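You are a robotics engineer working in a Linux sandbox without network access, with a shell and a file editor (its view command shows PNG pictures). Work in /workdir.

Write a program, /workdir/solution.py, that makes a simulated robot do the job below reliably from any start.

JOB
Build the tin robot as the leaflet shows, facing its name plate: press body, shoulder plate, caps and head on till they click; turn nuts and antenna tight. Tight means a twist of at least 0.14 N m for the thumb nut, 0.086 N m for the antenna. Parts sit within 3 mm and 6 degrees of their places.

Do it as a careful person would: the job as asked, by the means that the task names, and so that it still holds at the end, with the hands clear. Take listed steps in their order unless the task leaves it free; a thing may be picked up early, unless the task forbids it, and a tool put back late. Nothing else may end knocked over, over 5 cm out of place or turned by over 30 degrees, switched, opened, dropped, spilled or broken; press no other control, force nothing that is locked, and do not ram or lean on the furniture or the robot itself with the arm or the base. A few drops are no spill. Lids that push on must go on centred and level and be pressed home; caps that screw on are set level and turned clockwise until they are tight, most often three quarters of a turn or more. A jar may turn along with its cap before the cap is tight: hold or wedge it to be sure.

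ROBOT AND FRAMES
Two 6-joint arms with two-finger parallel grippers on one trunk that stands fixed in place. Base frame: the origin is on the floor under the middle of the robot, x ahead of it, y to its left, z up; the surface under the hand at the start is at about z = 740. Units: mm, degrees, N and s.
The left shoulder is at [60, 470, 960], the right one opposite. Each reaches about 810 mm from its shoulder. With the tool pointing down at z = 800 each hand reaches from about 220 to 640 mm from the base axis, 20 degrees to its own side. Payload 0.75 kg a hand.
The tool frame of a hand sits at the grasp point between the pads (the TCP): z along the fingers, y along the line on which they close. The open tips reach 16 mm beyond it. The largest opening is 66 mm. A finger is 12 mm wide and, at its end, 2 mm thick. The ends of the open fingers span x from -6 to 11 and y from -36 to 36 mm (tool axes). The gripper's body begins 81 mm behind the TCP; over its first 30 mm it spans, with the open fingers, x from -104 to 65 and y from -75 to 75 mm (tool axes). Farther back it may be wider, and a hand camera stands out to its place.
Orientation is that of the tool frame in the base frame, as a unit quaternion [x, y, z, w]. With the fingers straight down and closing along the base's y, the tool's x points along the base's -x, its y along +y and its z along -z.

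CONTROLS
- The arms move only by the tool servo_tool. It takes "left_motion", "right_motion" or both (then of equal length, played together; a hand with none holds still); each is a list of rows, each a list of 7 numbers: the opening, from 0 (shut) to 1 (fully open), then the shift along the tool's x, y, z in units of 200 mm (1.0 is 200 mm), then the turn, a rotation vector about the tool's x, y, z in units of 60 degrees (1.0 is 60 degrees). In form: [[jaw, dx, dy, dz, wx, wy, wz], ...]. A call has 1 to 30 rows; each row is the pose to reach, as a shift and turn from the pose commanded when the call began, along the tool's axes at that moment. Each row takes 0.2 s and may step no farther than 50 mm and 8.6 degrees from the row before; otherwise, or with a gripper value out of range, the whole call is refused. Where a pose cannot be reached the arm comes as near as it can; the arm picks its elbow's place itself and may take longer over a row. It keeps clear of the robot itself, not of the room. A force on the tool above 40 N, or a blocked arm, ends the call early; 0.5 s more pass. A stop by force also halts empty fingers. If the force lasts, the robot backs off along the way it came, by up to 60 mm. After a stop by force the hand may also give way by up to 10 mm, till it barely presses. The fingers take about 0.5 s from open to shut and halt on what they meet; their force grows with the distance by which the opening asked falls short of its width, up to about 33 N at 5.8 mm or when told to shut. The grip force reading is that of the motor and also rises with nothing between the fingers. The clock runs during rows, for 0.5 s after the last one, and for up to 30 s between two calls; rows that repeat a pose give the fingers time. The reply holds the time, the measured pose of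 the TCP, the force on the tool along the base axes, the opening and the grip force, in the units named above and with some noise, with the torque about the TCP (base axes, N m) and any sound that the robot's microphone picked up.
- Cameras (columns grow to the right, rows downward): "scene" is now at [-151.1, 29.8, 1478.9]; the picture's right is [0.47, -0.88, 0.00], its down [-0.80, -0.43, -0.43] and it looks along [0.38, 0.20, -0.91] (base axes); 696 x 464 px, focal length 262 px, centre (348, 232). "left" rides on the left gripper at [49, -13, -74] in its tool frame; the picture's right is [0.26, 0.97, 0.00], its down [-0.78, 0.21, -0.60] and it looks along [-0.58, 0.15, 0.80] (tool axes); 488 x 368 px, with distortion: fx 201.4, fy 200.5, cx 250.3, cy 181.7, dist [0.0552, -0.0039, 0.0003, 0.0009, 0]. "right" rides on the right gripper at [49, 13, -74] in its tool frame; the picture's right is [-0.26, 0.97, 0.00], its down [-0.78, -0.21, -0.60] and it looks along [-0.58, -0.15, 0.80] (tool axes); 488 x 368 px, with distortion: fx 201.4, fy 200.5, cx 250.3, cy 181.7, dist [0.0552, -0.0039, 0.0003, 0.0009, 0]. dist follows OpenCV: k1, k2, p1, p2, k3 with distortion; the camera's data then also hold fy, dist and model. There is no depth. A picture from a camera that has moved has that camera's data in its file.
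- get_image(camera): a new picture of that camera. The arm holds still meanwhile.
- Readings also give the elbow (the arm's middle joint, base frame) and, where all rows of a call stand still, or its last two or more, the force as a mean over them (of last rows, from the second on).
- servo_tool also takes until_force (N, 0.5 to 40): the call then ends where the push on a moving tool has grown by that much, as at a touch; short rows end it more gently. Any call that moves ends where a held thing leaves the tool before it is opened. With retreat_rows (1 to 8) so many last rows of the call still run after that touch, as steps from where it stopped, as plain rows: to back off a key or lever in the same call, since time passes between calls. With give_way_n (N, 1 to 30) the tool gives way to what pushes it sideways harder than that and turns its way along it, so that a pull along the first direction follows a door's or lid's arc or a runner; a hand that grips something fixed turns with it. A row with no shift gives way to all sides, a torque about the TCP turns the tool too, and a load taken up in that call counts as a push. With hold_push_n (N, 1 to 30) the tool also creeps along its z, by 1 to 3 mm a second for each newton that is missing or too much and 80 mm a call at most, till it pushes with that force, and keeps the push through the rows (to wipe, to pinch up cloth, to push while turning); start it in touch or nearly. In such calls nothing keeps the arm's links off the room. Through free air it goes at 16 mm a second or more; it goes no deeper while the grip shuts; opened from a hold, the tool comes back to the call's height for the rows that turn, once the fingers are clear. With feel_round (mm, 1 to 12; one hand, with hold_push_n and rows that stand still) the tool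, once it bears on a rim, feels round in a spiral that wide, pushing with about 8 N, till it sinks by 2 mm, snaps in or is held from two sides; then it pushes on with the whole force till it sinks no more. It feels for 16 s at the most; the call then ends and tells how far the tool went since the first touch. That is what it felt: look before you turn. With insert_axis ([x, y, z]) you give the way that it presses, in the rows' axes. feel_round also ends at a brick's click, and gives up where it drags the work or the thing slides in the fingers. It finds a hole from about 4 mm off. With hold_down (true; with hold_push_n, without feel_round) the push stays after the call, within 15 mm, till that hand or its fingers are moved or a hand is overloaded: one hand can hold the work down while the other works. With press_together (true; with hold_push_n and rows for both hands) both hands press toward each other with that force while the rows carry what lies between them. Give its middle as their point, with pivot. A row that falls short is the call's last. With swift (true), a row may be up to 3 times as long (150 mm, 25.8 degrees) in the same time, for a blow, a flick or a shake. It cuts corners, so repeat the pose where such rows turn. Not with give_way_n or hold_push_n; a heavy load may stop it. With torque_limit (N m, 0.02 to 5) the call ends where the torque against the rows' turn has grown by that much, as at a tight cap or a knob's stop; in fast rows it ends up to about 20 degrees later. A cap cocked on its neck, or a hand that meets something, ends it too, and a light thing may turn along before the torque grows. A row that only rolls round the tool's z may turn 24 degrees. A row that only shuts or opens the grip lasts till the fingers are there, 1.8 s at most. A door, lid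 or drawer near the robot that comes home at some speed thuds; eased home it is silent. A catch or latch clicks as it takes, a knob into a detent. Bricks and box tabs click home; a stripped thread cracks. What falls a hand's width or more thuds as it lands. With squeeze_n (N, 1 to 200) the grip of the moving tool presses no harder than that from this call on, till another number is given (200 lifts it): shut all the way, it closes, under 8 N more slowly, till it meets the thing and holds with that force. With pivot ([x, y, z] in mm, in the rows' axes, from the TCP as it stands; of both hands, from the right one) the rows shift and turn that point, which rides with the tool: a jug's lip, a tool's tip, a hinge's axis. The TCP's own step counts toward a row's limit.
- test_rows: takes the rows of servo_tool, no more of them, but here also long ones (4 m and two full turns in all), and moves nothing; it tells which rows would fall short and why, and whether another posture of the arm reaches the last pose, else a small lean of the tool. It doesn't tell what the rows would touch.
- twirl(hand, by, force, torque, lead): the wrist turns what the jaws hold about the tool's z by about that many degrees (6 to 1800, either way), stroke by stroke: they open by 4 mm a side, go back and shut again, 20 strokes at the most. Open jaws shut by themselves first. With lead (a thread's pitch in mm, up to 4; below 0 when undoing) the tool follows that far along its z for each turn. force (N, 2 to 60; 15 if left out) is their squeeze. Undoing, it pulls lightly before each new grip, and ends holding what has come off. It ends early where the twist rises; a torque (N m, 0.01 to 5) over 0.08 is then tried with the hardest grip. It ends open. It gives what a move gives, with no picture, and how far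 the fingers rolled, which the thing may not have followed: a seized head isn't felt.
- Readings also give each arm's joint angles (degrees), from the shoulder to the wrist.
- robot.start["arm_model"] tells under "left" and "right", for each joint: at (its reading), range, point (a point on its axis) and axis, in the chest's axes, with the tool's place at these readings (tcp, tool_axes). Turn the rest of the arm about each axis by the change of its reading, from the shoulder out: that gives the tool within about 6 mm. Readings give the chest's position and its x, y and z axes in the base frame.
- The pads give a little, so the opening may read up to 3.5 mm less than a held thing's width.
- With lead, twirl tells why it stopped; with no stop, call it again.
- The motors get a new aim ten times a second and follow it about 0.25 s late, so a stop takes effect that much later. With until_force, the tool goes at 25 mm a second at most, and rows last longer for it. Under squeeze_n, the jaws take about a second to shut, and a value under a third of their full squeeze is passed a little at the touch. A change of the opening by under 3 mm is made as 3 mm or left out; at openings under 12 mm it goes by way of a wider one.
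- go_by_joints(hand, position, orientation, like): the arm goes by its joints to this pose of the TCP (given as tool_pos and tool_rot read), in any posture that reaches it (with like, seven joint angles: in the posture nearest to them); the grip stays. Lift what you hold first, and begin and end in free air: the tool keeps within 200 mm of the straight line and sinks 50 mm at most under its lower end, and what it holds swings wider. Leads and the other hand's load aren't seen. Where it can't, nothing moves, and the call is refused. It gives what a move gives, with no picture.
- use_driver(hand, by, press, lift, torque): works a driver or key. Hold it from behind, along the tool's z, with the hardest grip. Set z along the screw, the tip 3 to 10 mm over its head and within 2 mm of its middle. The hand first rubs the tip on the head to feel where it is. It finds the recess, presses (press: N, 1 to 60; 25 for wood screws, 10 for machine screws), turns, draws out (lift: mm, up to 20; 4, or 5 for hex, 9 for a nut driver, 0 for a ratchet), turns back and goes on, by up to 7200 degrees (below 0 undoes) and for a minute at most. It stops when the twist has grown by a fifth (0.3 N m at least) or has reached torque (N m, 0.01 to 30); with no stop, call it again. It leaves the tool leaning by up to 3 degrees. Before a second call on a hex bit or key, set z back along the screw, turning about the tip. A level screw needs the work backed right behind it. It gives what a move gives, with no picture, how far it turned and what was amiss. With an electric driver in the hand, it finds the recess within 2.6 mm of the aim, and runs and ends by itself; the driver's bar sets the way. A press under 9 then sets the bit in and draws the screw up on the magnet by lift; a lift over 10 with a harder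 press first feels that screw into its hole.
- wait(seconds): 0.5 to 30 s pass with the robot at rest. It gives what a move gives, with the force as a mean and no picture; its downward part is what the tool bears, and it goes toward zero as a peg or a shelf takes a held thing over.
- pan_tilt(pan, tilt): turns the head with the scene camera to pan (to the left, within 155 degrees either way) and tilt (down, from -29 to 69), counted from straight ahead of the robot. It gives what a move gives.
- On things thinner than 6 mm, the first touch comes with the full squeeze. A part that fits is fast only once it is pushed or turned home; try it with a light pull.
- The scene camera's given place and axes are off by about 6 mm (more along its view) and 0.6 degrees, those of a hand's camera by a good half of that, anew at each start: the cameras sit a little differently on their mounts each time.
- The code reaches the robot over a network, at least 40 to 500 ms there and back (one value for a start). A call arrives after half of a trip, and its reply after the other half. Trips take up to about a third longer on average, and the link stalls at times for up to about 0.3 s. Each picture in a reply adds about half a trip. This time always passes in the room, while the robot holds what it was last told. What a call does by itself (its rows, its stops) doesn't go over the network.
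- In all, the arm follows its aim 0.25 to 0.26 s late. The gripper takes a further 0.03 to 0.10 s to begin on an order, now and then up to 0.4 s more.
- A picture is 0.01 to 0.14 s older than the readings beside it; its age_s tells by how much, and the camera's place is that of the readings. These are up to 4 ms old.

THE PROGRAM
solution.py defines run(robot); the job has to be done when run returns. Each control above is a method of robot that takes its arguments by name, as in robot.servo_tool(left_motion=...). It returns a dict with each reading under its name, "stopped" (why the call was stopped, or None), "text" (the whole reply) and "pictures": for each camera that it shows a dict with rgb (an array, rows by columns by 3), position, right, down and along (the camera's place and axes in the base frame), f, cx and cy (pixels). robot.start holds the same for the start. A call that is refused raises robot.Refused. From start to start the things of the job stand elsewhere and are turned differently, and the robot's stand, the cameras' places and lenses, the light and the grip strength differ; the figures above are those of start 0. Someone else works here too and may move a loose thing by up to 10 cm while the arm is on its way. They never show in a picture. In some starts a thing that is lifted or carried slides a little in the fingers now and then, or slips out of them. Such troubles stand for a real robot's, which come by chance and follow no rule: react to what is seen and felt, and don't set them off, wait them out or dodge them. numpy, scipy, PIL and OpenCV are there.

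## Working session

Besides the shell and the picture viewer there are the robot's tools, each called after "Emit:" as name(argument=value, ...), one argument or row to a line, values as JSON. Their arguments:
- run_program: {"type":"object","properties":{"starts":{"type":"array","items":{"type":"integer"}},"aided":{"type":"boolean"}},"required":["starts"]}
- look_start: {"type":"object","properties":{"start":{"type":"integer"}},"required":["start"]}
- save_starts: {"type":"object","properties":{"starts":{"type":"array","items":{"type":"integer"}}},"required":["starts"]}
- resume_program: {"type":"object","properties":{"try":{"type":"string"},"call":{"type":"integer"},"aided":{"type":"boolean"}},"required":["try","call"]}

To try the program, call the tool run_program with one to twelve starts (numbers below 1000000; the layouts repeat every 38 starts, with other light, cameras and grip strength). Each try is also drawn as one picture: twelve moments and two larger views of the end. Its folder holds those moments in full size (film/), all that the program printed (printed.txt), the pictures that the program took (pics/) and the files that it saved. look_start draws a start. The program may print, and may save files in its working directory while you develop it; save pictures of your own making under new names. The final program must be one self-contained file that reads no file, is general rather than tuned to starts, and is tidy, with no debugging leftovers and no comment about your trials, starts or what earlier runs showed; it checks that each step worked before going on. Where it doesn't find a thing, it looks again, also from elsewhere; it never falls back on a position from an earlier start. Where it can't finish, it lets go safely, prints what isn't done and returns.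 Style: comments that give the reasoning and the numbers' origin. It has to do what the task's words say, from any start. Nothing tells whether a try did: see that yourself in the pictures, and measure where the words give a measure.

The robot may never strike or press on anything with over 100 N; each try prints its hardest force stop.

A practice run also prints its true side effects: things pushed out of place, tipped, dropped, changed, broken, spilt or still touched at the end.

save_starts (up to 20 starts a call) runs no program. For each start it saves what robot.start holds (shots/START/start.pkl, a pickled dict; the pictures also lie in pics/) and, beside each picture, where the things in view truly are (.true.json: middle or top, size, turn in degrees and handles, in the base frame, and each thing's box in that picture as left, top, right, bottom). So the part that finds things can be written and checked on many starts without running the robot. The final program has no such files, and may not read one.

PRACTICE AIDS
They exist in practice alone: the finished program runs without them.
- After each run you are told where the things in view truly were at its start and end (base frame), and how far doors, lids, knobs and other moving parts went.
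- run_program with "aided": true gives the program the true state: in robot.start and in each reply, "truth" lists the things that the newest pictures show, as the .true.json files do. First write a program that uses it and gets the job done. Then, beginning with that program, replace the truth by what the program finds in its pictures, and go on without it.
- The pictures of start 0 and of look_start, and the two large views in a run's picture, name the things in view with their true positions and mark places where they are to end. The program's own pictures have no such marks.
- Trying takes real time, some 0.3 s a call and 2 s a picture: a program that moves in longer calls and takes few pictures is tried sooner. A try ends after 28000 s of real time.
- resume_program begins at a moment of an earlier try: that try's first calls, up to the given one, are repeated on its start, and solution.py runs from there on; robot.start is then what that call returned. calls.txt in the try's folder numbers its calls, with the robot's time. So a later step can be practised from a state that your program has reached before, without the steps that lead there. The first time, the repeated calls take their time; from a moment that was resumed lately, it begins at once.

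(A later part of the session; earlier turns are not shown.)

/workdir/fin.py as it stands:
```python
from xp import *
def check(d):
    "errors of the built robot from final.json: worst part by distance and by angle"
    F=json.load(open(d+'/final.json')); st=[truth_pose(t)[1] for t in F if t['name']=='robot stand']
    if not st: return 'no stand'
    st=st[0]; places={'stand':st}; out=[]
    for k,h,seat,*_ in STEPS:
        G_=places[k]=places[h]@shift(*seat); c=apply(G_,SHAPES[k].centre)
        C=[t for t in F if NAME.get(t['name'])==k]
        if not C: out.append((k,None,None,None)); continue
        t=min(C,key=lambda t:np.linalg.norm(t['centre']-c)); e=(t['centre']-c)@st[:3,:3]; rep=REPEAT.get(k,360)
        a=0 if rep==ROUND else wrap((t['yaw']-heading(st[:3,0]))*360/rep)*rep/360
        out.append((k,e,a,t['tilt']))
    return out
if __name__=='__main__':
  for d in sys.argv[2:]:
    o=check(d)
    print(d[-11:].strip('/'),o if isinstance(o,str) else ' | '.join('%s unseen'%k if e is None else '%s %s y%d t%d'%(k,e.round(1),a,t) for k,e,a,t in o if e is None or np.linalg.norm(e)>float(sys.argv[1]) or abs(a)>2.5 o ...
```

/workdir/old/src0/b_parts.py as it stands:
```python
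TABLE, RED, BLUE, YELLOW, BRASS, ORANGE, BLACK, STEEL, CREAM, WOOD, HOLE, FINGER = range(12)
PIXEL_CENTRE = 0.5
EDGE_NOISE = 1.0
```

```bash
cd /workdir && cat src/g_find.py
```

```text
# ---------------------------------------------------------------------------
# Finding the parts: the scene camera shows where something lies, and a hand's camera what it is.
# ---------------------------------------------------------------------------

def grown(mask, by):
    return cv2.dilate(mask.astype(np.uint8), cv2.getStructuringElement(cv2.MORPH_ELLIPSE, (2 * by + 1,) * 2)) > 0


def opened(mask, size):
    """The mask without what is thinner than `size` pixels."""
    return ndimage.grey_opening(mask, size)


def islands(mask):
    """The mask's connected pieces, the largest first, each as an array of pixels (column, row)."""
    labels, count = ndimage.label(mask, np.ones((3, 3)))
    return sorted((np.argwhere(labels == k + 1)[:, ::-1] for k in range(count)), key=len, reverse=True)


def posed(family, P):
    return [(P @ T, shape) for T, shape in family]


class View:
    """A picture with its camera's pose C, for comparing whole areas of colour."""

    def __init__(self, picture, C):
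        self.picture, self.C, self.gains = picture, C, {}
        self.grid = np.dstack(np.meshgrid(np.arange(picture.width), np.arange(picture.height)))
        self.rays = (picture.rays(self.grid) @ C[:3, :3].T).reshape(picture.height, picture.width, 3)
        # A hole or a small black thing takes on the hue round it, but it is darker than any shadow.
        light = picture.tint[..., 2]
        self.pit = ramp(ndimage.grey_closing(light, 13) - light, 0.3, 0.7)
        self.bare = ramp(np.hypot(*np.moveaxis(picture.tint[..., :2], 2, 0)), 0.16, 0.07) * ramp(light, -1.3, -0.9) * (1 - self.pit)
        self.green = self.bare > 0.4

    def ground(self, uv, height=0.0):
        """Where the pixels lie on a level this far above the table."""
        rays = self.picture.rays(uv) @ self.C[:3, :3].T
        return self.C[:3, 3] + rays * (TABLE_Z + height - self.C[2, 3]) / np.minimum(rays[:, 2:], -0.05)

    def pixels(self, points):
        return self.picture.project(apply(inv(self.C), points))

    def paint(self, bodies, window=np.s_[:, :], margin=0.0):
        """The colours that these posed shapes would show in a window of the picture; -1 where there is none."""
        rays = self.rays[window].reshape(-1, 3)
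        depth, colours = (TABLE_Z - 10 - self.C[2, 3]) / np.minimum(rays[:, 2], -1e-6), np.full(len(rays), -1)
        for T, shape in bodies:
            d, c = (shape if margin else shape.painted).cast(apply(inv(T), self.C[:3, 3]), rays @ T[:3, :3], margin)
            colours[d < depth] = c[d < depth]
            depth = np.minimum(depth, d)
        return colours.reshape(self.rays[window].shape[:2])

    def window(self, bodies, samples=999):
        """The part of the picture that holds the shapes, thinned out to about so many samples a side."""
        uv = self.pixels(np.concatenate([apply(T, shape.vertices) for T, shape in bodies]))
        low, high = (np.clip(c, 0, [self.picture.width, self.picture.height]).astype(int) for c in (uv.min(0) - 1, uv.max(0) + 2))
        step = 1 + (high - low).max() // samples
        return np.s_[low[1]:high[1]:step, low[0]:high[0]:step]

    def gain(self, colour):
        """What a pixel says for a shape that has this colour there: 1.3 if it has it too, -1 if it is bare table."""
        if colour not in self.gains:
            like = self.picture.likeness
            if colour == HOLE:
                # A hole shows its dark wall or the table, but not the bright paint round it.
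                gain = 0.3 + np.maximum(1 - np.max([like(c) for c in (RED, BLUE, YELLOW, ORANGE)], axis=0), self.pit)
            elif colour == BLACK:
                gain = 0.3 + np.maximum(like(colour), self.pit) - 1.3 * self.bare
            else:
                # Steel mirrors the table, so the table's colour says less against it.
                gain = 0.3 + like(colour) * (1 - self.pit) - (0.7 if colour == STEEL else 1.3) * self.bare
            self.gains[colour] = gain.astype(np.float32)
        return self.gains[colour]


class Draft:
    """One answer to what a blob is: a part with its riders, at the pose P."""

    def __init__(self, part, family, rest, P):
        self.part, self.family, self.rest, self.P = part, family, rest, P

    def settle(self, view, blob):
        """Slides the draft to where it explains the most. Returns False if its size or main colour rules it out."""
        # The first pass only centres it, since its size in the picture changes with its place.
        for nudges in ([0], np.linspace(-0.4, 0.4, 9)):
            bodies = posed(self.family, self.P)
            window = view.window(bodies, 3 * len(nudges) + 10)
            colours, area = view.paint(bodies, window), window[0].step ** 2
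            uv, colours = view.grid[window][colours >= 0], colours[colours >= 0]
            main = np.bincount(np.r_[colours, TABLE]).argmax()
            # Of a steel part, the blob may hold no more than the face that doesn't mirror the table.
            if not (0.35 < len(uv) * area / len(blob) < (5 if main == STEEL else 2.8)
                    and view.picture.likeness(main)[blob[:, 1], blob[:, 0]].mean() > 0.12):
                return False
            shifts = blob.mean(0) - uv.mean(0) + np.array(list(product(nudges, nudges))) * math.sqrt(len(uv) * area)
            gains = area * sum(sample(view.gain(c), uv[colours == c][:, None] + shifts).sum(0) for c in np.unique(colours))
            self.gain = gains.max()
            self.move(view, view.pixels(apply(self.P, self.part.shape.centre)) + shifts[gains.argmax()], self.P)
        return True

    def move(self, view, uv, P):
        """Lays the draft on the table with its middle at a pixel, turned as P is."""
        M = P @ inv(self.rest)
        spot = view.ground(uv, apply(self.rest, self.part.shape.centre)[2] - TABLE_Z)[0]
        self.P = shift(*spot[:2]) @ turn(Z, heading([M[0, 0] + M[1, 1], M[1, 0] - M[0, 1]])) @ self.rest

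    def sharpen(self, view, fingers):
        """Fits the draft's edges, with some freedom off the table for a camera that isn't calibrated yet."""
        middle = shift(*apply(self.P, self.part.shape.centre))
        guess = Guess(middle)
        sightings = [Sighting(view.picture, shape, [inv(view.C), guess, inv(middle) @ T]) for T, shape in posed(self.family, self.P)]
        Belief((guess, [4, 4, 5, 2, 2, 9])).fit(sightings + fingers, (8, 4, 2))
        self.support = max(s.support for s in sightings)
        self.show(view, guess.value @ inv(middle) @ self.P)

    def show(self, view, fitted):
        """Paints the draft at the pose that was fitted, and sums up what the picture says for it."""
        self.fitted, bodies = fitted, posed(self.family, fitted)
        self.move(view, view.pixels(apply(fitted, self.part.shape.centre)), fitted)
        window = view.window(bodies)
        self.colours = np.full(view.green.shape, -1)
        self.colours[window] = view.paint(bodies, window)
        self.gain = sum(view.gain(c)[self.colours == c].sum() for c in np.unique(self.colours) if c >= 0)
        self.quality = self.gain / 1.3 / max((self.colours >= 0).sum(), 1)
        return self

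    def reversed(self, view):
        """The draft turned end for end within the same outline, so that only its marks can tell the two apart."""
        middle = self.part.shape.centre
        fitted = self.fitted @ shift(*middle) @ turn(self.rest[2, :3], 180) @ shift(*-middle)
        return Draft(self.part, self.family, self.rest, None).show(view, fitted)

    def same(self, other):
        if other.rest is not self.rest:
            return False
        repeat = REPEAT.get(self.part.kind, 360) if abs(self.rest[2, 2]) > 0.9 else 180 if self.part.kind in ENDS_ALIKE else 360
        return abs(wrap(heading((self.P @ inv(other.P))[:3, 0]) * 360 / repeat)) * repeat / 360 < 20

    def lead_over(self, other, view):
        """How many pixels speak for this draft against the other, leaving out slivers along the edges."""
        differ = opened(self.colours != other.colours, 2)
        own, rival = self.colours[differ], other.colours[differ]
        # Brightness counts for a third, as it changes with the shade.
        mine, theirs, seen = (tint * [1, 1, 0.3] for tint in (TINTS[own], TINTS[rival], view.picture.tint[differ]))
        votes = ((2 * seen - mine - theirs) * (mine - theirs)).sum(1) / (((mine - theirs) ** 2).sum(1) + 1e-6)
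        holes = (own == HOLE) * 1 - (rival == HOLE)
        return np.where(holes, holes * (2 * view.pit[differ] - 1), np.clip(votes, -1, 1)).sum()


class Finder(Scene):
    # Till the parts are found, the hands stay above the tallest of them, the stand's rods.
    UNKNOWN = (shift(500, 0, TABLE_Z), Shape(box(1000, 2000, 0, 100, BLACK)))
    SURE = 12       # A wrong draft leads by a few pixels at the most.
    sought = ()     # The parts that the last search did not find.
    scene_error = np.eye(4)     # The scene camera's true pose in the frame of its given one.

    def family(self, root):
        return [(inv(root.T) @ part.T, part.shape) for part in self.kit if part.root is root]

    def missing(self):
        return [part for part in self.kit if part.host is None and not part.guess]

    def identify(self, view, blob, fingers):
        """The draft that explains the blob best, with its lead over the next best; None if there is none."""
        ways = {(part.kind, *(up.round(1) + 0)): (part, up) for part in self.kit if part.host is None for up in part.ups}
        drafts = []
        for part, up in ways.values():
            family, rest = self.family(part), resting(part.shape, up)
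            for yaw in range(0, REPEAT.get(part.kind, 360) if abs(up[2]) > 0.9 else 360, 15):
                draft = Draft(part, family, rest, None)
                draft.move(view, blob.mean(0), turn(Z, yaw) @ rest)
                if draft.settle(view, blob):
                    drafts.append(draft)
                elif yaw == 0:
                    break
        best = []
        for draft in sorted(drafts, key=lambda draft: -draft.gain):
            if (sum(other.rest is draft.rest for other in best) < 4 and len(best) < 12 + 3 * len(draft.part.ups)
                    and draft.gain > 0.4 * max([other.gain for other in best] + [0]) and not any(map(draft.same, best))):
                best.append(draft)
        for draft in best:
            draft.sharpen(view, fingers)
        best = sorted((draft for draft in best if draft.support > 0.45), key=lambda draft: -draft.gain)
        best[1:1] = [draft.reversed(view) for draft in best[:1]]
        best = [draft for k, draft in enumerate(best) if not any(map(draft.same, best[:k]))]
        for draft in best:
            draft.lead = min((draft.lead_over(other, view) for other in best if other is not draft), default=99)
        note_drafts(view, blob, best)
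        return max(best, key=lambda draft: draft.lead, default=None)

    def beyond_table(self, points):
        return (points[..., :2] @ self.table[:, :2].T + self.table[:, 2]).max(-1)

    def scan(self, arm, point, hunches):
        """Finds what the arm's last picture shows besides the known parts.

        A thing that is partly hidden, or that could as well be another, waits for a better view. If there
        is such a thing near the point, its place is returned, and what it seems to be is added to `hunches`."""
        picture, C = arm.picture, arm.T @ arm.mount.value
        known = sorted((part for part in self.parts if not isinstance(part.root.host, Arm)
                        and 0 < apply(inv(C), part.centre)[2] < 330
                        and picture.inside(picture.project(apply(inv(C), part.centre)))), key=lambda part: -part.shape.radius)
        if known:
            found = self.fit([arm], known, (8, 4, 2), 20)
            known = [part for part in known if found[part] > FOUND or part in self.hidden or part.built]
        view, fingers = View(picture, arm.T @ arm.mount.value), self.fingers(arm, arm)
        hiding = [(view.C @ follow(s.chain)[0], s.shape) for s in fingers]
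        blocked = grown(view.paint(hiding, margin=1.0) >= 0, 3) | ~picture.inside(view.grid, 2)
        # The leaflet's place is known only roughly, so its outline is taken from the picture: a wide area without green.
        behind = (view.paint(self.fixtures[:2], margin=15.0) >= 0) & grown(opened(~opened(view.green, 5), 35), 3)
        behind |= self.beyond_table(view.ground(view.grid)).reshape(blocked.shape) > 60
        rest = ~view.green & ~blocked & ~behind & (view.paint([(part.T, part.shape) for part in known], margin=3.0) < 0)
        tried = []

        def blobs(mask):
            for blob in islands(opened(mask, 2)):
                spot = view.ground(blob.mean(0), 12)[0]
                # The smallest part covers 200 square millimetres, and steel may show only by half.
                if (len(blob) > 30 and len(blob) * (apply(inv(view.C), spot)[2] / picture.f[0]) ** 2 > 100
                        and np.linalg.norm(spot - view.C[:3, 3]) < 330 and self.beyond_table(spot) < 10):
                    yield blob, spot, np.linalg.norm(view.ground(blob, 12) - point, axis=1).min() < 35

        # Things that overlap in the picture are told apart by their colours.
        for colour in (None, BLUE, RED, YELLOW, WOOD, BLACK, None):
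            for blob, spot, wanted in blobs(rest if colour is None else rest & (picture.likeness(colour) > 0.5)):
                if not self.missing() or any(np.linalg.norm(spot - other) < 8 for other in tried):
                    continue
                tried.append(spot)
                draft = self.identify(view, blob, fingers)
                # A piece of a large part can look like a small one, so a small one has to be seen whole.
                if (not draft or draft.lead <= self.SURE and not wanted
                        or grown(blocked, 1)[draft.colours >= 0].mean() > 0.2 * (draft.part.shape.radius > 45)):
                    continue
                part = self.adopt(arm, draft, known)
                if part and draft.lead > self.SURE:
                    known += [member for member in self.kit if member.root is part]
                    rest &= ~grown(draft.colours >= 0, 3)
                    note('  found', part.kind, part.centre, part.T[2, :3], heading(part.T[:3, 0]))
                elif part:
                    hunches.append((draft.lead, part, part.T))
                    self.forget(part)
        return next((spot for _, spot, wanted in blobs(rest) if wanted and self.missing()), None)

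    def adopt(self, arm, draft, seen):
        """Takes the draft for a known part of its kind that should be near there, or else for a missing one."""
        kin = [part for part in self.kit if part.kind == draft.part.kind and part.host is None and part not in seen]
        spot = apply(draft.P, draft.part.shape.centre)
        kin = [part for part in kin if part.guess and np.linalg.norm(part.centre - spot) < 45] + [part for part in kin if not part.guess]
        if not kin:
            return None
        part, saved = kin[0], self.belief.save()
        before = dict(vars(part))
        self.lay(part, draft.P, 25, 10)
        # The right shape has some 70 to 85 % of its edges in the picture, a wrong one up to 55 %.
        if self.fit([arm], [member for member in self.kit if member.root is part], (4, 2))[part] > 0.6:
            return part
        self.belief.restore(saved)
        vars(part).update(before)
        return None

    def viewpoint(self, arm, point, yaws, pitches):
        facing = heading(point - arm.linkage.shoulder)
        for yaw, pitch, distance in product(yaws, pitches, (225, 255, 290)):
            q = arm.posture(self.aimed(arm, point, downward(point, facing + yaw, pitch), distance, (0, -0.4)))
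            if q is not None and self.gaps(arm, arm.balls(q, Arm.FULL), self.obstacles(), ()).min() > 15:
                return q
        return None

    def inspect(self, point):
        """Looks at a point from above, then from round about, till it is clear what lies there."""
        arms = sorted(self.arms, key=lambda arm: np.linalg.norm(point - arm.linkage.shoulder) + 120 * self.parked(arm))
        hunches, aslant, views = [], (30, 20, 10, 0, 40), 0
        for arm, (yaws, pitches) in product(arms, (((0, 25, -25), (0, 12, 25, 40)), ((60, 40), aslant), ((-60, -40), aslant),
                                                   ((0, 15, -15), aslant), ((130, 100), aslant), ((-130, -100), aslant))):
            q = self.viewpoint(arm, point, yaws, pitches) if views < 6 else None
            if q is not None:
                self.park(arm.other)
                self.travel(arm, q, Arm.FULL)
                arm.shoot()
                note_view(self, arm, point)
                point, views = self.scan(arm, point, hunches), views + 1
                if point is None:
                    return
        for _, part, T in sorted(hunches, key=lambda hunch: -hunch[0])[:1]:
            if not part.guess:
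                note('  hunch', part.kind, T[:3, 3])
                self.lay(part, T, 6, 4)

    def overview(self):
        """A picture of the whole table, with the pixels that the arms cover."""
        picture = Picture(self.robot.get_image(camera='scene')['pictures']['scene'])
        view = View(picture, picture.read @ self.scene_error)
        view.arms = np.zeros_like(view.green)
        for *centre, radius in np.concatenate([arm.balls() for arm in self.arms]):
            way = centre - view.C[:3, 3]
            view.arms |= view.rays @ unit(way) > math.cos((radius + 25) / np.linalg.norm(way))
        return view

    def map_table(self, view):
        """The table is the hull of the largest green area, and the leaflet the largest white area on it."""
        top = cv2.convexHull(islands(opened(view.green, 3))[0].astype(np.int32))
        self.table = ConvexHull(view.ground(top)[:, :2]).equations
        tint = view.picture.tint
        white = (tint[..., 0] + tint[..., 1] > 0.15) & (np.abs(tint[..., 0] - tint[..., 1]) < 0.2) & (tint[..., 2] > 0.05)
        white &= cv2.fillConvexPoly(np.zeros(white.shape, np.uint8), top, 1) > 0
        sheet = islands(ndimage.binary_closing(white, np.ones((3, 3))))[0]
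        foot = view.ground([(u, sheet[sheet[:, 0] == u, 1].max() + 0.5) for u in np.unique(sheet[:, 0])])
        # Parts in front of the leaflet notch its foot line, so the line that the most points lie on is taken.
        lines = [(a, unit(b - a)) for a, b in zip(foot, foot[len(foot) // 3:])]
        near = max((np.abs(np.cross(way, foot - a)[:, 2]) < 6 for a, way in lines), key=np.sum)
        slope, offset = np.polyfit(foot[near, 1], foot[near, 0], 1)
        y = (foot[near, 1].min() + foot[near, 1].max()) / 2
        self.fixtures[1:] = [(shift(slope * y + offset, y, TABLE_Z) @ turn(Z, -heading([1, slope])), LEAFLET)]

    def calibrate(self, view):
        """The hands' cameras have placed the parts to some 2 mm, which tells where the scene camera truly is."""
        camera = Guess(view.C)
        Belief((camera, [6, 6, 10, 0.6, 0.6, 0.6])).fit(
            [Sighting(view.picture, part.shape, [Back(camera), part.T]) for part in self.parts], (9, 6, 3, 2))
        self.scene_error = inv(view.picture.read) @ camera.value
        note('scene', to_step(self.scene_error), self.fixtures[1][0][:2, 3])
        self.map_table(View(view.picture, camera.value))
        note('leaflet', self.fixtures[1][0][:2, 3])

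    def gone(self, view, part):
        """Whether the scene picture shows bare table where the part should be, give or take 15 mm."""
        bodies = posed(self.family(part), part.T)
        window = view.window(bodies)
        own = view.paint(bodies, window) >= 0
        return own.any() and grown(opened(~view.green, 2), 4)[window][own].mean() < 0.4

    def leads(self, view):
        """Points at which the scene picture shows something besides the known parts."""
        known = view.paint([body for body in self.obstacles() if body is not self.UNKNOWN], margin=9.0) >= 0
        inside = self.beyond_table(view.ground(view.grid)).reshape(known.shape) < -8
        blobs = islands(opened(~view.green & inside & ~known & ~view.arms, 2))
        return [view.ground(blob.mean(0), 12)[0] for blob in blobs if len(blob) > 7]

    def blind_spots(self, view):
        """Points round which the scene picture doesn't show all of the table, the most hidden first."""
        grid = np.array(list(product(range(220, 800, 95), range(-650, 800, 95), [TABLE_Z + 12])))
        round_about = (grid[:, None] + np.array(list(product(*[range(-45, 46, 15)] * 2, [-12])))).reshape(-1, 3)
        free = self.beyond_table(round_about) < 0
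        for T, shape in self.obstacles():
            if shape is not self.UNKNOWN[1]:
                free &= shape.gaps(apply(inv(T), round_about + 5 * Z), np.zeros(len(free))) > 12
        hidden = (sample(~view.green * np.float32(1), view.pixels(round_about)) * free).reshape(len(grid), -1).mean(1)
        return [grid[k] for k in np.argsort(-hidden) if hidden[k] > 0.03]

    def take_stock(self, needed):
        """Checks that the loose parts are still where they were, and looks for the missing ones.

        Only for the parts that are `needed` does it also search what the scene camera can't see."""
        if self.table is not None:
            view = self.overview()
            for part in self.parts:
                if part.host is None and self.gone(view, part):
                    note('gone', part.kind, part.centre)
                    self.forget(part)
        if not any(part in needed or part not in self.sought for part in self.missing()):
            return
        for arm in self.arms:
            self.park(arm)
        self.left.call('pan_tilt', pan=0, tilt=50)
        view, visited, first = self.overview(), [self.left.T[:3, 3]], self.scene_error is Finder.scene_error
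        if first:
            self.map_table(view)

        def fresh(points):
            return [p for p in points if cdist([p], visited).min() > 20
                    and min(np.linalg.norm((p - arm.linkage.shoulder)[:2]) for arm in self.arms) < 800]

        self.fixtures.append(self.UNKNOWN)
        try:
            while self.missing():
                points = sorted(fresh(self.leads(view)), key=lambda p: np.linalg.norm(p - visited[-1]))
                if not points and any(part in needed for part in self.missing()):
                    points = fresh(self.blind_spots(view))
                if not points:
                    break
                visited.append(points[0])
                note('lead', points[0], len(points), [part.kind for part in self.missing()][:4])
                self.inspect(points[0])
        finally:
            self.fixtures.pop()
        if first:
            self.calibrate(view)
        self.sought = self.missing()
        for part in self.sought:
            self.lose(part)

    def seek(self, arm, part):
        """The part is not where it was thought to be; it may still be in the picture."""
        point, root = part.centre, part.root
        self.forget(root)
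        self.scan(arm, point, [])
        if not root.guess:
            raise Trouble('the %s is not where it was' % root.kind)
```

```bash
cd /workdir && cat sm.sh; sed -n 80,140p xp.py; grep -n "stroke\|twist\|TROUBLE\|CHECKPOINT" runs/059_start13/out.txt | sed -n 1,90p | cut -c1-170
```

```text
#!/bin/bash
# summary of a batch
for d in /workdir/runs/$1_start*; do echo "== $(basename $d) $(grep -c 'CHECKPOINT done' $d/out.txt) steps; scrubs $(grep -c ' scrub 0.50' $d/out.txt) moves $(grep -c ' move ' $d/out.txt) real $(grep 'CHECKPOINT end' $d/out.txt | awk '{print $NF}')"
grep -h "TROUBLE\|EXCEPTION\| gone \|too wide\|nudged\|hunch\|shadowed\|REFUSED\|thud\|crack" $d/out.txt | sed 's/  */ /g; s/ real [0-9]*//; s/CHECKPOINT //' | cut -c1-130 | head -${2:-12}; grep -h "could not\|not clearly\|Giving" $d/printed.txt | cut -c1-100; [ -f $d/final.json ] && python /workdir/fin.py 2.3 $d | cut -c1-300; done
def load(path,robot=None):
    u=_U(open('/workdir/runs/'+path,'rb')); u.robot=robot; G.n,obj=u.load()
    new=[Step(*s) for s in STEPS]
    for a,b in zip(getattr(obj,'steps',[]),new):
        a.__dict__.update({k:v for k,v in b.__dict__.items() if k not in('part','spin','done')})
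    for a in obj.arms: a.__dict__.setdefault('clicks',0); a.__dict__.setdefault('calls',0); a.picture.maps={}
    if hasattr(obj.left,'grasp') and not hasattr(obj.left.grasp.grip,'flat'): obj.left.grasp.grip.flat=False; obj.left.grasp.grip.short=0
    for p in obj.kit: p.__dict__.setdefault('ups',RESTS[p.kind][:1])
    return obj
def stub(sc,things,extra=()):
    for n,T in [truth_pose(t) for t in things if t['name'] in NAME]+list(extra):
        if n not in('key','panel'): sc.lay(Part(n),T)
def hull(pts): return ConvexHull(np.array(pts,float)).equations
class Aided(Builder):
    def seek(s,arm,part):
        c=[truth_pose(t)[1] for t in s.robot.truth if NAME.get(t['name'])==part.kind]
        note('SEEK',part.kind,len(c))
        if c and part.host is None: s.lay(part,min(c,key=lambda T:np.linalg.norm(T[:3,3]-part.T[:3,3])))
        s.fit([arm],[part],(12,8,4,2),30)
def setup4(robot):
    sc=Aided(robot); R=lambda k,up,x,y,yaw:(k,shift(x,y)@turn(Z,yaw)@resting(SHAPES[k],np.array(up,float)))
    things=json.load(open('/workdir/shots/4/pics/000_scene.true.json'))['things']
    stub(sc,things,[R('shoulder',Z,328.4,-37.9,65),R('head',Y,364+3,-385-7,-30),R('cap',Z,534,-101,0),R('cap',Z,640,-215,0),R('antenna',Y,594,-110,66),R('rack',Z,635.3,361.8,-84)])
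    rack=sc.parts[-1]
    for n,T in [truth_pose(t) for t in things]:
        if n in('key','panel'): sc.put(Part(n),rack,inv(rack.T)@T,[1,.5,.5,2,1,1])
    sc.parts[0].built=True
    sc.fixtures=[(shift(712,156,740),LEAFLET)]; sc.table=hull([(270,-620),(270,790),(980,790),(980,-620)])
    sc.steps=[Step(*s) for s in STEPS]
    return sc
def nearest(sc,step):
    step.part=min((p for p in sc.parts if p.kind==step.kind and not p.built),key=lambda p:np.linalg.norm(p.centre-sc.left.linkage.shoulder))
def do(sc,k):
    step=sc.steps[k]; nearest(sc,step); sc.fetch(step.part,sc.final_grasps(step)); save(sc,'held %d %s'%(k,step.kind))
    v=sc.put_on(step); save(sc,'in %d'%k)
    if step.finish=='screw': sc.screw(step)
    else:
        if step.finish=='press': sc.press(step)
        sc.leave(step,v)
    save(sc,'done %d %s'%(k,step.kind))
def why(sc,arm,part,g,P=None,obs=None):
    P=part.T if P is None else P; T=sc.tool_for(P,g); q=arm.posture(T)
    if q is None: return 'ik'
    way=[q]+[arm.posture(U,q,2.0) for U in (T@shift(0,0,-20),T@shift(0,0,-sc.BACK),raised(T,30))]
    if any(p is None for p in way): return 'ik2'
    b=np.concatenate([arm.balls(p,g.gape) for p in way[:3]])
    o=['low %.1f self %.1f'%(b[:,2].min()-740,part.shape.gaps(apply(inv(P),b[:,:3]),b[:,3]).min())]
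    for p in sc.parts:
        d=p.shape.gaps(apply(inv(p.T),b[:,:3]),b[:,3]).min()
        if d<6 and p is not part: o.append('%s %.1f'%(p.kind,d))
    o.append('fix %.1f'%min(s.gaps(apply(inv(U),b[:,:3]),b[:,3]).min() for U,s in sc.fixtures)); o.append('tab %.1f'%(b[:,2]-b[:,3]-740)[b[:,3]>=5].min())
    return ' '.join(o)
def why_seat(sc,step,g):
    arm=sc.left; out=[]
    for spin in range(0,360,max(REPEAT.get(step.kind,360),90)):
        way=[arm.posture(sc.goal(step,d,spin)@g.H,None,3.) for d in (step.gates[0]+20,step.gates[0],step.gates[0]/2,0)]
        if any(q is None for q in way): out.append('ik'); continue
        b=np.concatenate([arm.balls(q,g.grip.width+6) for q in way])
        out.append(str([(p.kind,round(float(d),1)) for p in sc.parts if p is not step.part for d in [p.shape.gaps(apply(inv(p.T),b[:,:3]),b[:,3]).min()] if d<4]))
    return out
def dry(sc,verbose=True):
2:8 CHECKPOINT view real 15
12:10 CHECKPOINT view real 22
20:12 CHECKPOINT view real 28
31:14 CHECKPOINT view real 32
38:16 CHECKPOINT view real 36
55:18 CHECKPOINT view real 43
67:21 CHECKPOINT view real 53
80:23 CHECKPOINT view real 58
95:25 CHECKPOINT view real 63
104:27 CHECKPOINT view real 68
108:29 CHECKPOINT view real 72
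115:31 CHECKPOINT view real 77
125:33 CHECKPOINT view real 81
131:35 CHECKPOINT view real 85
183:109 CHECKPOINT set up real 276
189:116 CHECKPOINT held foot real 292
210:139 CHECKPOINT done foot real 381
217:148 CHECKPOINT held foot real 399
237:171 CHECKPOINT done foot real 487
244:179 CHECKPOINT held leg real 499
261:198 CHECKPOINT done leg real 591
267:202 CHECKPOINT TROUBLE the leg is not where it was real 597
269:210 CHECKPOINT view real 612
272:212 CHECKPOINT view real 617
278:214 CHECKPOINT view real 626
281:216 CHECKPOINT view real 629
284:219 CHECKPOINT view real 635
302:239 CHECKPOINT held leg real 684
325:265 CHECKPOINT done leg real 788
332:273 CHECKPOINT held hip real 801
347:290 CHECKPOINT done hip real 869
354:298 CHECKPOINT held nut real 884
382:316   stroke 6.32 [-0.95 -1.07 -1.38] 17.80 -134.57 0.08 False
384:322   stroke 5.36 [-0.97 -0.83 -0.24] 18.40 -135.70 0.05 False
386:328   stroke 4.21 [-0.84 -1.23 -0.45] 17.80 -134.87 0.09 False
388:334   stroke 3.43 [-0.22 -0.78 -0.46] 18.00 -135.34 0.05 False
390:340   stroke 2.52 [-1.19 -1.07 -0.09] 19.00 -135.03 0.04 False
392:346   stroke 2.00 [-1.13 -1.3  -1.23] 17.60 -135.31 0.01 False
394:352   stroke 1.02 [-1.04 -1.48 -0.85] 18.20 -105.48 0.05 False
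397:358   stroke 0.18 [-0.05 -1.19 -0.9 ] 17.80 4.26 -0.10 True
398:360   twist 0.31 2.78 1.09 17.60
399:361   twist 0.38 0.35 -1.91 17.60
400:363 CHECKPOINT done nut real 1323
415:385 CHECKPOINT held nut real 1366
444:404   stroke 6.40 [ 0.07 -0.32 -1.73] 17.80 -135.18 0.06 False
446:410   stroke 5.34 [-1.54 -1.57 -1.03] 19.00 -134.80 0.10 False
448:416   stroke 4.47 [ 0.21 -0.9  -1.46] 17.80 -134.54 0.08 False
450:422   stroke 3.59 [-0.51 -0.99 -1.81] 18.00 -135.03 0.05 False
452:428   stroke 2.88 [ 0.41 -0.88 -0.89] 18.60 -135.05 0.11 False
454:434   stroke 2.05 [-0.08 -1.4  -1.02] 17.60 -134.65 0.06 False
456:440   stroke 1.35 [-0.18 -1.   -2.01] 18.40 -104.80 0.09 False
459:446   stroke 0.78 [ 4.26  8.81 -0.44] 0.00 10.64 -0.11 True
461:452   stroke 0.78 [ 4.07 -0.1   5.6 ] 0.00 164.22 -0.08 True
463:457   stroke 0.78 [3.81 0.08 5.72] 3.20 164.90 -0.03 True
465:462   stroke 0.78 [3.6  0.59 5.11] 4.40 165.01 -0.06 True
467:467   stroke 0.78 [ 2.79 -0.03  5.33] 0.00 164.49 0.04 True
469:472   stroke 0.78 [3.92 0.39 5.41] 3.40 164.50 0.01 True
471:477   stroke 0.78 [ 4.   -0.33  5.22] 5.00 164.53 -0.03 True
473:482   stroke 0.78 [3.99 1.76 5.3 ] 4.00 164.33 -0.01 True
475:487   stroke 0.78 [ 4.61 -0.09  5.49] 4.20 164.65 0.01 True
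477:492   stroke 0.78 [ 3.89 -0.14  5.32] 5.80 164.09 -0.04 True
479:497   stroke 0.78 [4.02 0.49 5.4 ] 6.40 164.75 0.02 True
480:498 CHECKPOINT TROUBLE the nut does not get tight real 1799
488:511   stroke 0.78 [ 2.87 -1.63  2.76] 0.00 -105.53 0.07 False
490:516   stroke 0.78 [-0.96  0.82 -1.23] 0.00 164.49 0.01 True
492:521   stroke 0.78 [-0.17  0.7  -1.52] 6.00 164.76 0.02 True
494:526   stroke 0.78 [ 1.    1.2  -0.92] 4.00 164.46 0.01 True
496:531   stroke 0.78 [-0.43  0.51 -0.91] 4.80 164.52 0.01 True
498:536   stroke 0.78 [-0.85  1.01 -1.31] 0.00 164.34 -0.03 True
500:541   stroke 0.78 [-0.72  0.77 -1.58] 4.60 164.45 0.04 True
502:546   stroke 0.78 [-0.98 -0.12 -1.49] 0.00 164.52 0.05 True
504:551   stroke 0.78 [-1.46  0.57 -2.08] 0.00 164.41 0.01 True
506:556   stroke 0.78 [-0.86  1.8  -0.83] 2.40 164.37 0.00 True
508:561   stroke 0.78 [-0.95  1.1  -1.41] 5.20 164.73 0.01 True
510:566   stroke 0.78 [-0.04  0.6  -1.21] 0.00 164.70 -0.01 True
512:571   stroke 0.78 [-1.06  0.19 -0.5 ] 0.00 164.82 -0.04 True
514:576   stroke 0.78 [-0.44  0.81  0.18] 2.80 164.61 -0.03 True
516:581   stroke 0.78 [ 0.29  0.88 -0.69] 6.00 164.41 -0.01 True
518:586   stroke 0.78 [ 0.98  0.82 -1.53] 4.00 164.50 0.02 True
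520:591   stroke 0.78 [ 0.68  1.49 -1.81] 0.00 164.25 0.03 True
522:596   stroke 0.78 [ 1.38  0.91 -2.22] 0.00 164.33 -0.05 True
523:597 CHECKPOINT TROUBLE the nut does not get tight real 2003
531:610   stroke 0.78 [ 0.44 -1.56 -0.59] 0.00 -105.74 0.10 False
533:615   stroke 0.78 [-0.08  1.09 -0.33] 0.00 164.44 0.00 True
535:620   stroke 0.78 [-0.47  0.9  -1.02] 4.60 164.43 0.01 True
537:625   stroke 0.78 [-0.32 -0.41 -1.19] 4.00 164.39 0.04 True
539:630   stroke 0.78 [-1.68  0.9  -1.12] 0.00 164.39 0.00 True
541:635   stroke 0.78 [ 0.23  0.39 -1.02] 0.00 164.50 -0.03 True
543:640   stroke 0.78 [ 0.78  0.29 -0.7 ] 10.40 164.29 0.02 True
545:645   stroke 0.78 [-0.23 -1.16 -1.71] 2.20 164.74 0.00 True
```

```bash
cd /workdir && awk '$1>=425 && $1<=470' runs/059_start21/out.txt | cut -c1-220; cat src/b_parts.py | sed -n 1,128p
```

```text
425     fit l body 0.82/206 jump 0.5
426   grasp miss [1.53 0.66 1.7  0.14 0.09 0.11] [-0.4  0.8  0.7] [ 0.15 -0.03  0.25  0.19 -0.2  -0.12]
429     fit l body 0.81/241 jump 0.3
429   in hand [-1.9  -0.07  1.74 -0.11  0.09  0.15] 55.40
429 CHECKPOINT held body real 1561
432     fit l body 0.78/239 hip 0.25/42 stand 0.59/50 foot 0.00/0 foot 0.00/0 leg 0.00/0 leg 0.00/0 nut 0.00/0 nut 0.00/0 jump 3.1
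432   in hand [-2.03 -0.23  1.43 -0.19 -0.09  0.25] 55.40
436     fit lr body 0.77/296 hip 0.59/152 stand 0.72/150 foot 0.68/110 foot 0.70/126 leg 0.59/39 leg 0.66/40 nut 0.33/3 nut 0.36/3 jump 12.1
436   in hand [-2.04 -0.42  1.38 -0.34 -0.18  0.29] 55.40
436   lined up 12.85 [-0.35 -1.28  0.    0.18  0.03  1.94] [0.32 0.49 0.27 0.38 0.19 0.23]
437   peck depth 2.0 push 8.9 [ 1.04  0.61  0.   -0.16 -0.24  0.28] [0. 0. 0.]
438   twice depth 2.4 push 9.8
439   slid -0.50 4.15 [ 3.44  0.25  0.    0.02 -0.68  0.13] 11.22
441     fit lr body 0.79/313 hip 0.75/90 stand 0.74/158 foot 0.68/111 foot 0.70/125 leg 0.64/38 leg 0.69/40 nut 0.00/0 nut 0.00/0 jump 5.2
441   in hand [-5.41 -0.31  1.55 -0.23  2.7   0.2 ] 55.40
441   in place 4.45 [0.62 0.94 0.   0.2  2.17 0.52]
444     fit lr body 0.79/288 hip 0.74/110 stand 0.77/154 foot 0.69/112 foot 0.70/127 leg 0.65/37 leg 0.69/40 nut 0.86/12 nut 0.63/15 jump 2.8
444   in hand [-5.34 -0.33  1.67 -0.26  2.75  0.24] 55.40
444   lined up 20.81 [3.92 1.4  0.   0.1  1.91 1.04] [0.3  0.47 0.25 0.37 0.19 0.19]
447     fit lr body 0.80/312 hip 0.74/109 stand 0.78/152 foot 0.68/115 foot 0.70/127 leg 0.59/37 leg 0.68/40 nut 0.49/5 nut 0.45/4 jump 2.3
447   in hand [-5.43 -0.3   1.53 -0.21  2.69  0.22] 55.40
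447   lined up 14.19 [ 1.62  1.89  0.    0.3  -0.08  0.18] [0.24 0.48 0.24 0.38 0.18 0.18]
448   peck depth 2.0 push 6.2 [ 0.5  -0.34  0.   -0.01 -0.03 -0.03] [0. 0. 0.]
449   twice depth 2.5 push 9.9
450   slid -0.50 4.03 [ 3.2  -0.63  0.    0.01 -0.65 -0.16] 8.60
452     fit lr body 0.81/313 hip 0.73/88 stand 0.78/153 foot 0.69/115 foot 0.70/128 leg 0.58/36 leg 0.68/41 nut 0.00/0 nut 0.00/0 jump 2.6
452   in hand [-8.39  0.1   2.22  0.14  5.69  0.3 ] 55.40
452   in place 4.46 [1.22 0.49 0.   0.52 2.35 0.04]
455     fit lr body 0.82/311 hip 0.74/109 stand 0.79/148 foot 0.70/115 foot 0.71/127 leg 0.63/35 leg 0.65/40 nut 0.87/13 nut 0.87/8 jump 1.8
455   in hand [-8.11  0.19  2.5   0.19  5.59  0.32] 55.40
455   lined up 21.09 [4.34 0.75 0.   0.66 1.98 0.21] [0.23 0.47 0.23 0.37 0.18 0.16]
458     fit lr body 0.82/315 hip 0.73/109 stand 0.79/149 foot 0.69/115 foot 0.71/127 leg 0.59/35 leg 0.68/40 nut 0.28/3 nut 0.17/1 jump 1.8
458   in hand [-8.12  0.31  2.39  0.3   5.57  0.29] 55.40
458   lined up 12.20 [ 1.39  1.53  0.    0.49  0.28 -0.26] [0.23 0.47 0.23 0.37 0.17 0.16]
459   peck depth 2.0 push 4.4 [ 0.28  0.51  0.   -0.11 -0.14 -0.09] [0. 0. 0.]
460   twice depth 3.8 push 8.2
461   slid -0.50 2.59 [ 1.85  0.71  0.   -0.05 -0.39 -0.2 ] 9.09
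463     fit lr body 0.80/338 hip 0.70/87 stand 0.79/152 foot 0.70/115 foot 0.70/127 leg 0.61/35 leg 0.68/40 nut 0.00/0 nut 0.00/0 jump 2.1
463   in hand [-10.83   0.47   3.05   0.43   7.88   0.23] 55.40
463   in place 3.02 [ 0.34  1.72  0.    0.21  1.9  -0.2 ]
464   press 14 1.81 [ 0.73  0.76  0.    0.41 -0.15 -0.21] [ 0.   0.6 15.1]
465   press 21 1.79 [ 0.85  0.81  0.    0.35 -0.39 -0.22] [-0.8  1.4 14. ]
466   press 28 1.69 [ 0.69  0.89  0.    0.33 -0.29 -0.21] [-0.7  1.2 19.5]
467   press 35 0.67 [ 0.01  2.27  0.    0.41 -0.16 -0.08] [ 0.8  0.8 21.5]
468   press 42 0.37 [-0.14  2.67  0.    0.52 -0.12 -0.07] [ 1.8 -0.2 24.3]
469   press 49 -15.21 [-8.66  8.38  0.    1.16  2.27 -0.17] [ 6.4 -1.5 14.6]
470   press 56 -15.21 [-8.57  8.43  0.    1.16  2.26 -0.17] [ 6.7 -1.1 17.3]


# ---------------------------------------------------------------------------
# The parts, as measured in close pictures. Each frame has its origin in the
# middle of the part's bottom, z up, the robot's front toward -y and its key
# side toward +x. Outlines are up to 0.8 mm under size, as the edges are bevelled.
# ---------------------------------------------------------------------------

TABLE, RED, BLUE, YELLOW, BRASS, ORANGE, BLACK, STEEL, CREAM, WOOD, HOLE, FINGER = range(12)
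TABLE_Z = 740.0
PIXEL_CENTRE = 0.5
EDGE_NOISE = 1.0
SWELL, SLIDE = 0.4, 0.15
FOUND = 0.4
FRONT, REAR, RIGHT, LEFT, UNDER = turn(X, 90), turn(X, -90), turn(Y, 90), turn(Y, -90), turn(X, 180)
BOTH = (-1, 1)


def hole(diameter, x, y, z, weight=1.0):
    return Mark(circle(diameter / 2, 16), HOLE, shift(x, y, z), weight)


def wall(w, d, z0, z1, x, y):
    return box(w, d, z0, z1, BLUE, x, y, crease=0, outline=0)


def claw():
    a = np.array([-50, -20, 20, 60, 90, 120, 160, 200, 230]) * RAD
    outline = np.c_[np.cos(a), np.sin(a)] * 13.8 + [0, -65.4]
    return Solid([(5, outline), (11, outline)], RED, crease=0, outline=0.3)


def dome(radius, z0, z1):
    a = np.array([0, 20, 40, 60, 80]) * RAD
    return [(0, radius)] + list(zip(z0 + (z1 - z0) * np.sin(a), radius * np.cos(a)))


def finger(side):
    """A finger with its pad at y = 0, in the tool's axes: a wedge, the bulge of its hinge, and its root."""
    mirror = np.diag([1.0, side, 1, 1])

    def section(x0, x1, y0, y1):
        return np.array([[x1, y1], [x0, y1], [x0, y0], [x1, y0]])

    root = section(-23, 24, 7.3, 25.8)
    return Shape(Solid([(-55, section(-26, 23, 6.8, 31)), (16.2, section(-1.3, 8.6, 0, 1.8))], FINGER, mirror, crease=0),
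                 rod(19, 12, 25.8, FINGER, at=mirror @ shift(18, 0, -49.5) @ REAR, n=20, crease=0),
                 Solid([(-85, root), (-55, root)], FINGER, mirror, crease=0, outline=0))


FINGERS = {side: finger(side) for side in BOTH}
PALM = Shape(box(74, 150, -115, -81, FINGER), box(70, 50, -140, -81, FINGER, x=-69), box(70, 70, -220, -115, FINGER),
             box(30, 50, -100, -68, FINGER, x=50))
# The robot's own deck in the base frame, as far as test_rows reports it.
DECK = Shape(box(600, 1200, 0, 837, BLACK, x=-121))
# The leaflet leans back by 30 degrees from its foot line, which lies along y; its prop is behind it.
LEAFLET = Shape(Solid([(0, rect(230, 440) + [110, 0]), (270, rect(8, 440) + [154, 0])], CREAM))
SHAPES = {
    'stand': Shape(box(129.1, 99.2, 2.5, 14.7, BLACK, corner=2, crease=0.3),
                   *[rod(5.6, 15, 100, STEEL, s * 22, 6, n=12) for s in BOTH],
                   *[rod(4.5, 15, 24, STEEL, s * 22, -18, n=12, outline=0.5) for s in BOTH]),
    'foot': Shape(box(31.4, 56.4, 0.6, 16, RED, corner=4.7), hole(7, 0, 11.6, 16), Mark(circle(3.5, 16), HOLE, shift(0, 11.6, 0.6) @ UNDER),
                  *[Mark(rect(22, 3), STEEL, shift(0, y, 16.3)) for y in (-9, -15, -21)]),
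    'leg': Shape(rod(24, 0.5, 46, STEEL, crease=1), hole(6.7, 0, 0, 46), Mark(circle(3.35, 16), HOLE, shift(0, 0, 0.5) @ UNDER)),
    'hip': Shape(box(80, 56, 0, 4.3, YELLOW, corner=1), box(69, 45.1, 4.3, 11, YELLOW),
                 *[Mark(circle(3.35, 16), HOLE, shift(s * 22) @ face) for s in BOTH for face in (shift(0, 0, 11), UNDER)]),
    'nut': Shape(rod(19.4, 0.4, 14, BRASS), hole(6.5, 0, 0, 14), Mark(circle(3.25, 16), HOLE, shift(0, 0, 0.4) @ UNDER)),
    'body': Shape(box(80, 56, 0, 72, BLUE, corner=3, hides=False), wall(74, 50, 26, 45.4, 0, 0), wall(74, 8.5, 45, 65, 0, -20.4),
                  *[wall(78, 3.8, 0, 72, 0, s * 26) for s in BOTH], *[wall(3.8, 54, 0, 72, s * 38, 0) for s in BOTH],
                  Mark(rect(12.6, 12.6), BRASS, shift(40, 3.8, 47.5) @ RIGHT), Mark(rect(12, 12), BLACK, shift(40.2, 3.8, 47.5) @ RIGHT, 0),
                  Mark(rect(40, 13), STEEL, shift(0, -28, 13.5) @ FRONT, 0), Mark(rect(44, 27), HOLE, shift(0, -28, 46.5) @ FRONT, 0),
                  Mark(rect(72.2, 48.4), BLUE, shift(0, 0, 72), 0.5), Mark(rect(72.2, 48.4), BLUE, UNDER, 0.5)),
    'motor': Shape(box(35.2, 25.3, 0.2, 34, BRASS), Mark(np.array([[2, -6], [14.2, 0], [2, 6]]), RED, shift(0, 0, 34)),
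                   Mark(rect(5.7, 5.7), HOLE, shift(17.7, 0, 18.5) @ RIGHT),
                   Mark(circle(10), STEEL, shift(-6.2, -12.8, 18.8) @ FRONT, 0), Mark(circle(5.8), RED, shift(9.3, -12.8, 11) @ FRONT, 0)),
    'key': Shape(box(25.4, 36, -1.9, 1.9, STEEL, corner=9.4, at=FRONT), box(42, 3.6, -1.8, 1.8, STEEL, x=-33.7)),
    'panel': Shape(box(55.8, 3.8, 0, 35.2, CREAM),
                   *[Mark(rect(6.4, 6.4), colour, shift(x, -2, 8.8) @ FRONT)
                     for x, colour in ((-13.3, RED), (-4.4, YELLOW), (13.3, BLUE))]),
    'rack': Shape(box(149.8, 44, 0, 14, WOOD, corner=1), box(7.5, 13.6, 14, 26.6, WOOD, 12.2, crease=0.2, outline=0.3)),
    'shoulder': Shape(box(124, 56, 6.2, 11.8, RED, corner=5), box(72, 48, 0, 6.2, RED, outline=0.3, crease=0),
                      *[box(8, 8, 11.8, 27.6, STEEL, s * 52) for s in BOTH],
                      *[rod(5.2, 27.6, 35.4, STEEL, s * 52, n=12) for s in BOTH],
                      rod(18.5, 11.8, 21.1, STEEL), box(11.8, 11.8, 21.1, 32.8, STEEL)),
    'arm': Shape(box(20.8, 22.7, 0, 15.8, BLUE, corner=2.8), Mark(rect(8.9, 8.9), HOLE, shift(0, 0, 15.8)),
                 rod(14.3, 11.4, 54, STEEL, at=shift(0, 0, 8) @ FRONT, n=12, outline=0.4, crease=0), claw()),
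    'cap': Shape(lathe(dome(10.5, 8.4, 15.8), YELLOW, crease=0), Mark(circle(3, 16), HOLE, UNDER, 0.5)),
    'ring': Shape(rod(29.8, 0.6, 10, BLACK), Mark(circle(10), BLACK, shift(0, 0, 10)), hole(19, 0, 0, 10.2, 0)),
    'head': Shape(box(47.8, 41.6, 0, 37, BLUE, corner=4.5), rod(5.3, 37, 54.8, STEEL, n=12),
                  *[rod(13.1, 23.9, 26.9, RED, at=shift(0, 0, 20.3) @ side, n=16) for side in (LEFT, RIGHT)],
                  *[Mark(circle(5.5, 12), YELLOW, shift(s * 11, -20.8, 24) @ FRONT, 0) for s in BOTH],
                  Mark(rect(28, 7), HOLE, shift(0, -20.8, 8.5) @ FRONT, 0), Mark(rect(12.6, 12.6), HOLE, UNDER, 0.5)),
    'crown': Shape(lathe([(0, 15.7), (8.4, 15.7), (10, 13.8)], ORANGE), hole(6.1, 0, 0, 10), Mark(circle(3.05, 16), HOLE, UNDER)),
    'antenna': Shape(rod(17.4, 0.3, 13.6, STEEL), rod(2.8, 13.6, 38, STEEL, n=8, crease=0), ball(9.4, 41, RED),
                     Mark(circle(3.3, 16), HOLE, UNDER)),
}

TWINS = ('foot', 'leg', 'nut', 'arm', 'cap')
RACKED = {'key': (55, 0, 23), 'panel': (-39.5, 0, 4)}       # Where these two stand in the rack's slot.
# After how many degrees about its z a part looks the same again; ROUND parts are tried in steps of 15.
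ROUND = 15
REPEAT = {'stand': 360, 'leg': ROUND, 'nut': ROUND, 'cap': ROUND, 'ring': ROUND, 'crown': ROUND, 'antenna': ROUND,
          'hip': 180, 'shoulder': 180}
ENDS_ALIKE = ('leg', 'nut', 'ring')
SWINGING = ('head', 'arm')      # Their square holes leave them some 5 degrees of play each way.
# The directions of each part that can be upward as it lies on the table, first the one in which such a kit is
# laid out. The antenna's ball sinks by 8 degrees.
RESTS = {'stand': [Z], 'rack': [Z], 'foot': [Z, -Z, X, -X], 'leg': [Z, Y], 'hip': [Z, -Z], 'nut': [Z, Y],
         'body': [Y, Z, -Y, -Z, X, -X], 'motor': [Z, Y, -Y, X, -X, -Z], 'key': [Y], 'panel': [-Y, Y, Z],
         'shoulder': [Z], 'arm': [Z, -Z], 'cap': [Z, Y, -Z], 'ring': [Z, Y], 'head': [Y, -Y, Z, X, -X], 'crown': [Z, -Z, Y],
         'antenna': [turn(X, -8)[:3, 1], Z]}


def resting(shape, up):
    """The pose of a shape on the table, with its direction `up` upward and its middle over the origin."""
    R = turn(np.cross(up, Z) if abs(up[2]) < 0.9999 else X, angle_between(up, Z))
    # The outlines of standing parts begin just above their bottoms, where the edges are bevelled.
    bottom = 0 if up[2] > 0.999 and shape.low[2] >= 0 else apply(R, shape.vertices)[:, 2].min()
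    return shift(*-apply(R, shape.centre)[:2], TABLE_Z - bottom) @ R


def settled(shape, P):
    """Where a part comes to rest when it is let go at P: one that leans a little rocks upright."""
    up = P[2, :3]
    if not 0.9 < up[2] < 0.9999:
        return P
    R = turn(np.cross(P[:3, 2], Z), angle_between(up, Z)) @ P
    return pose([*P[:2, 3], TABLE_Z], R)
```

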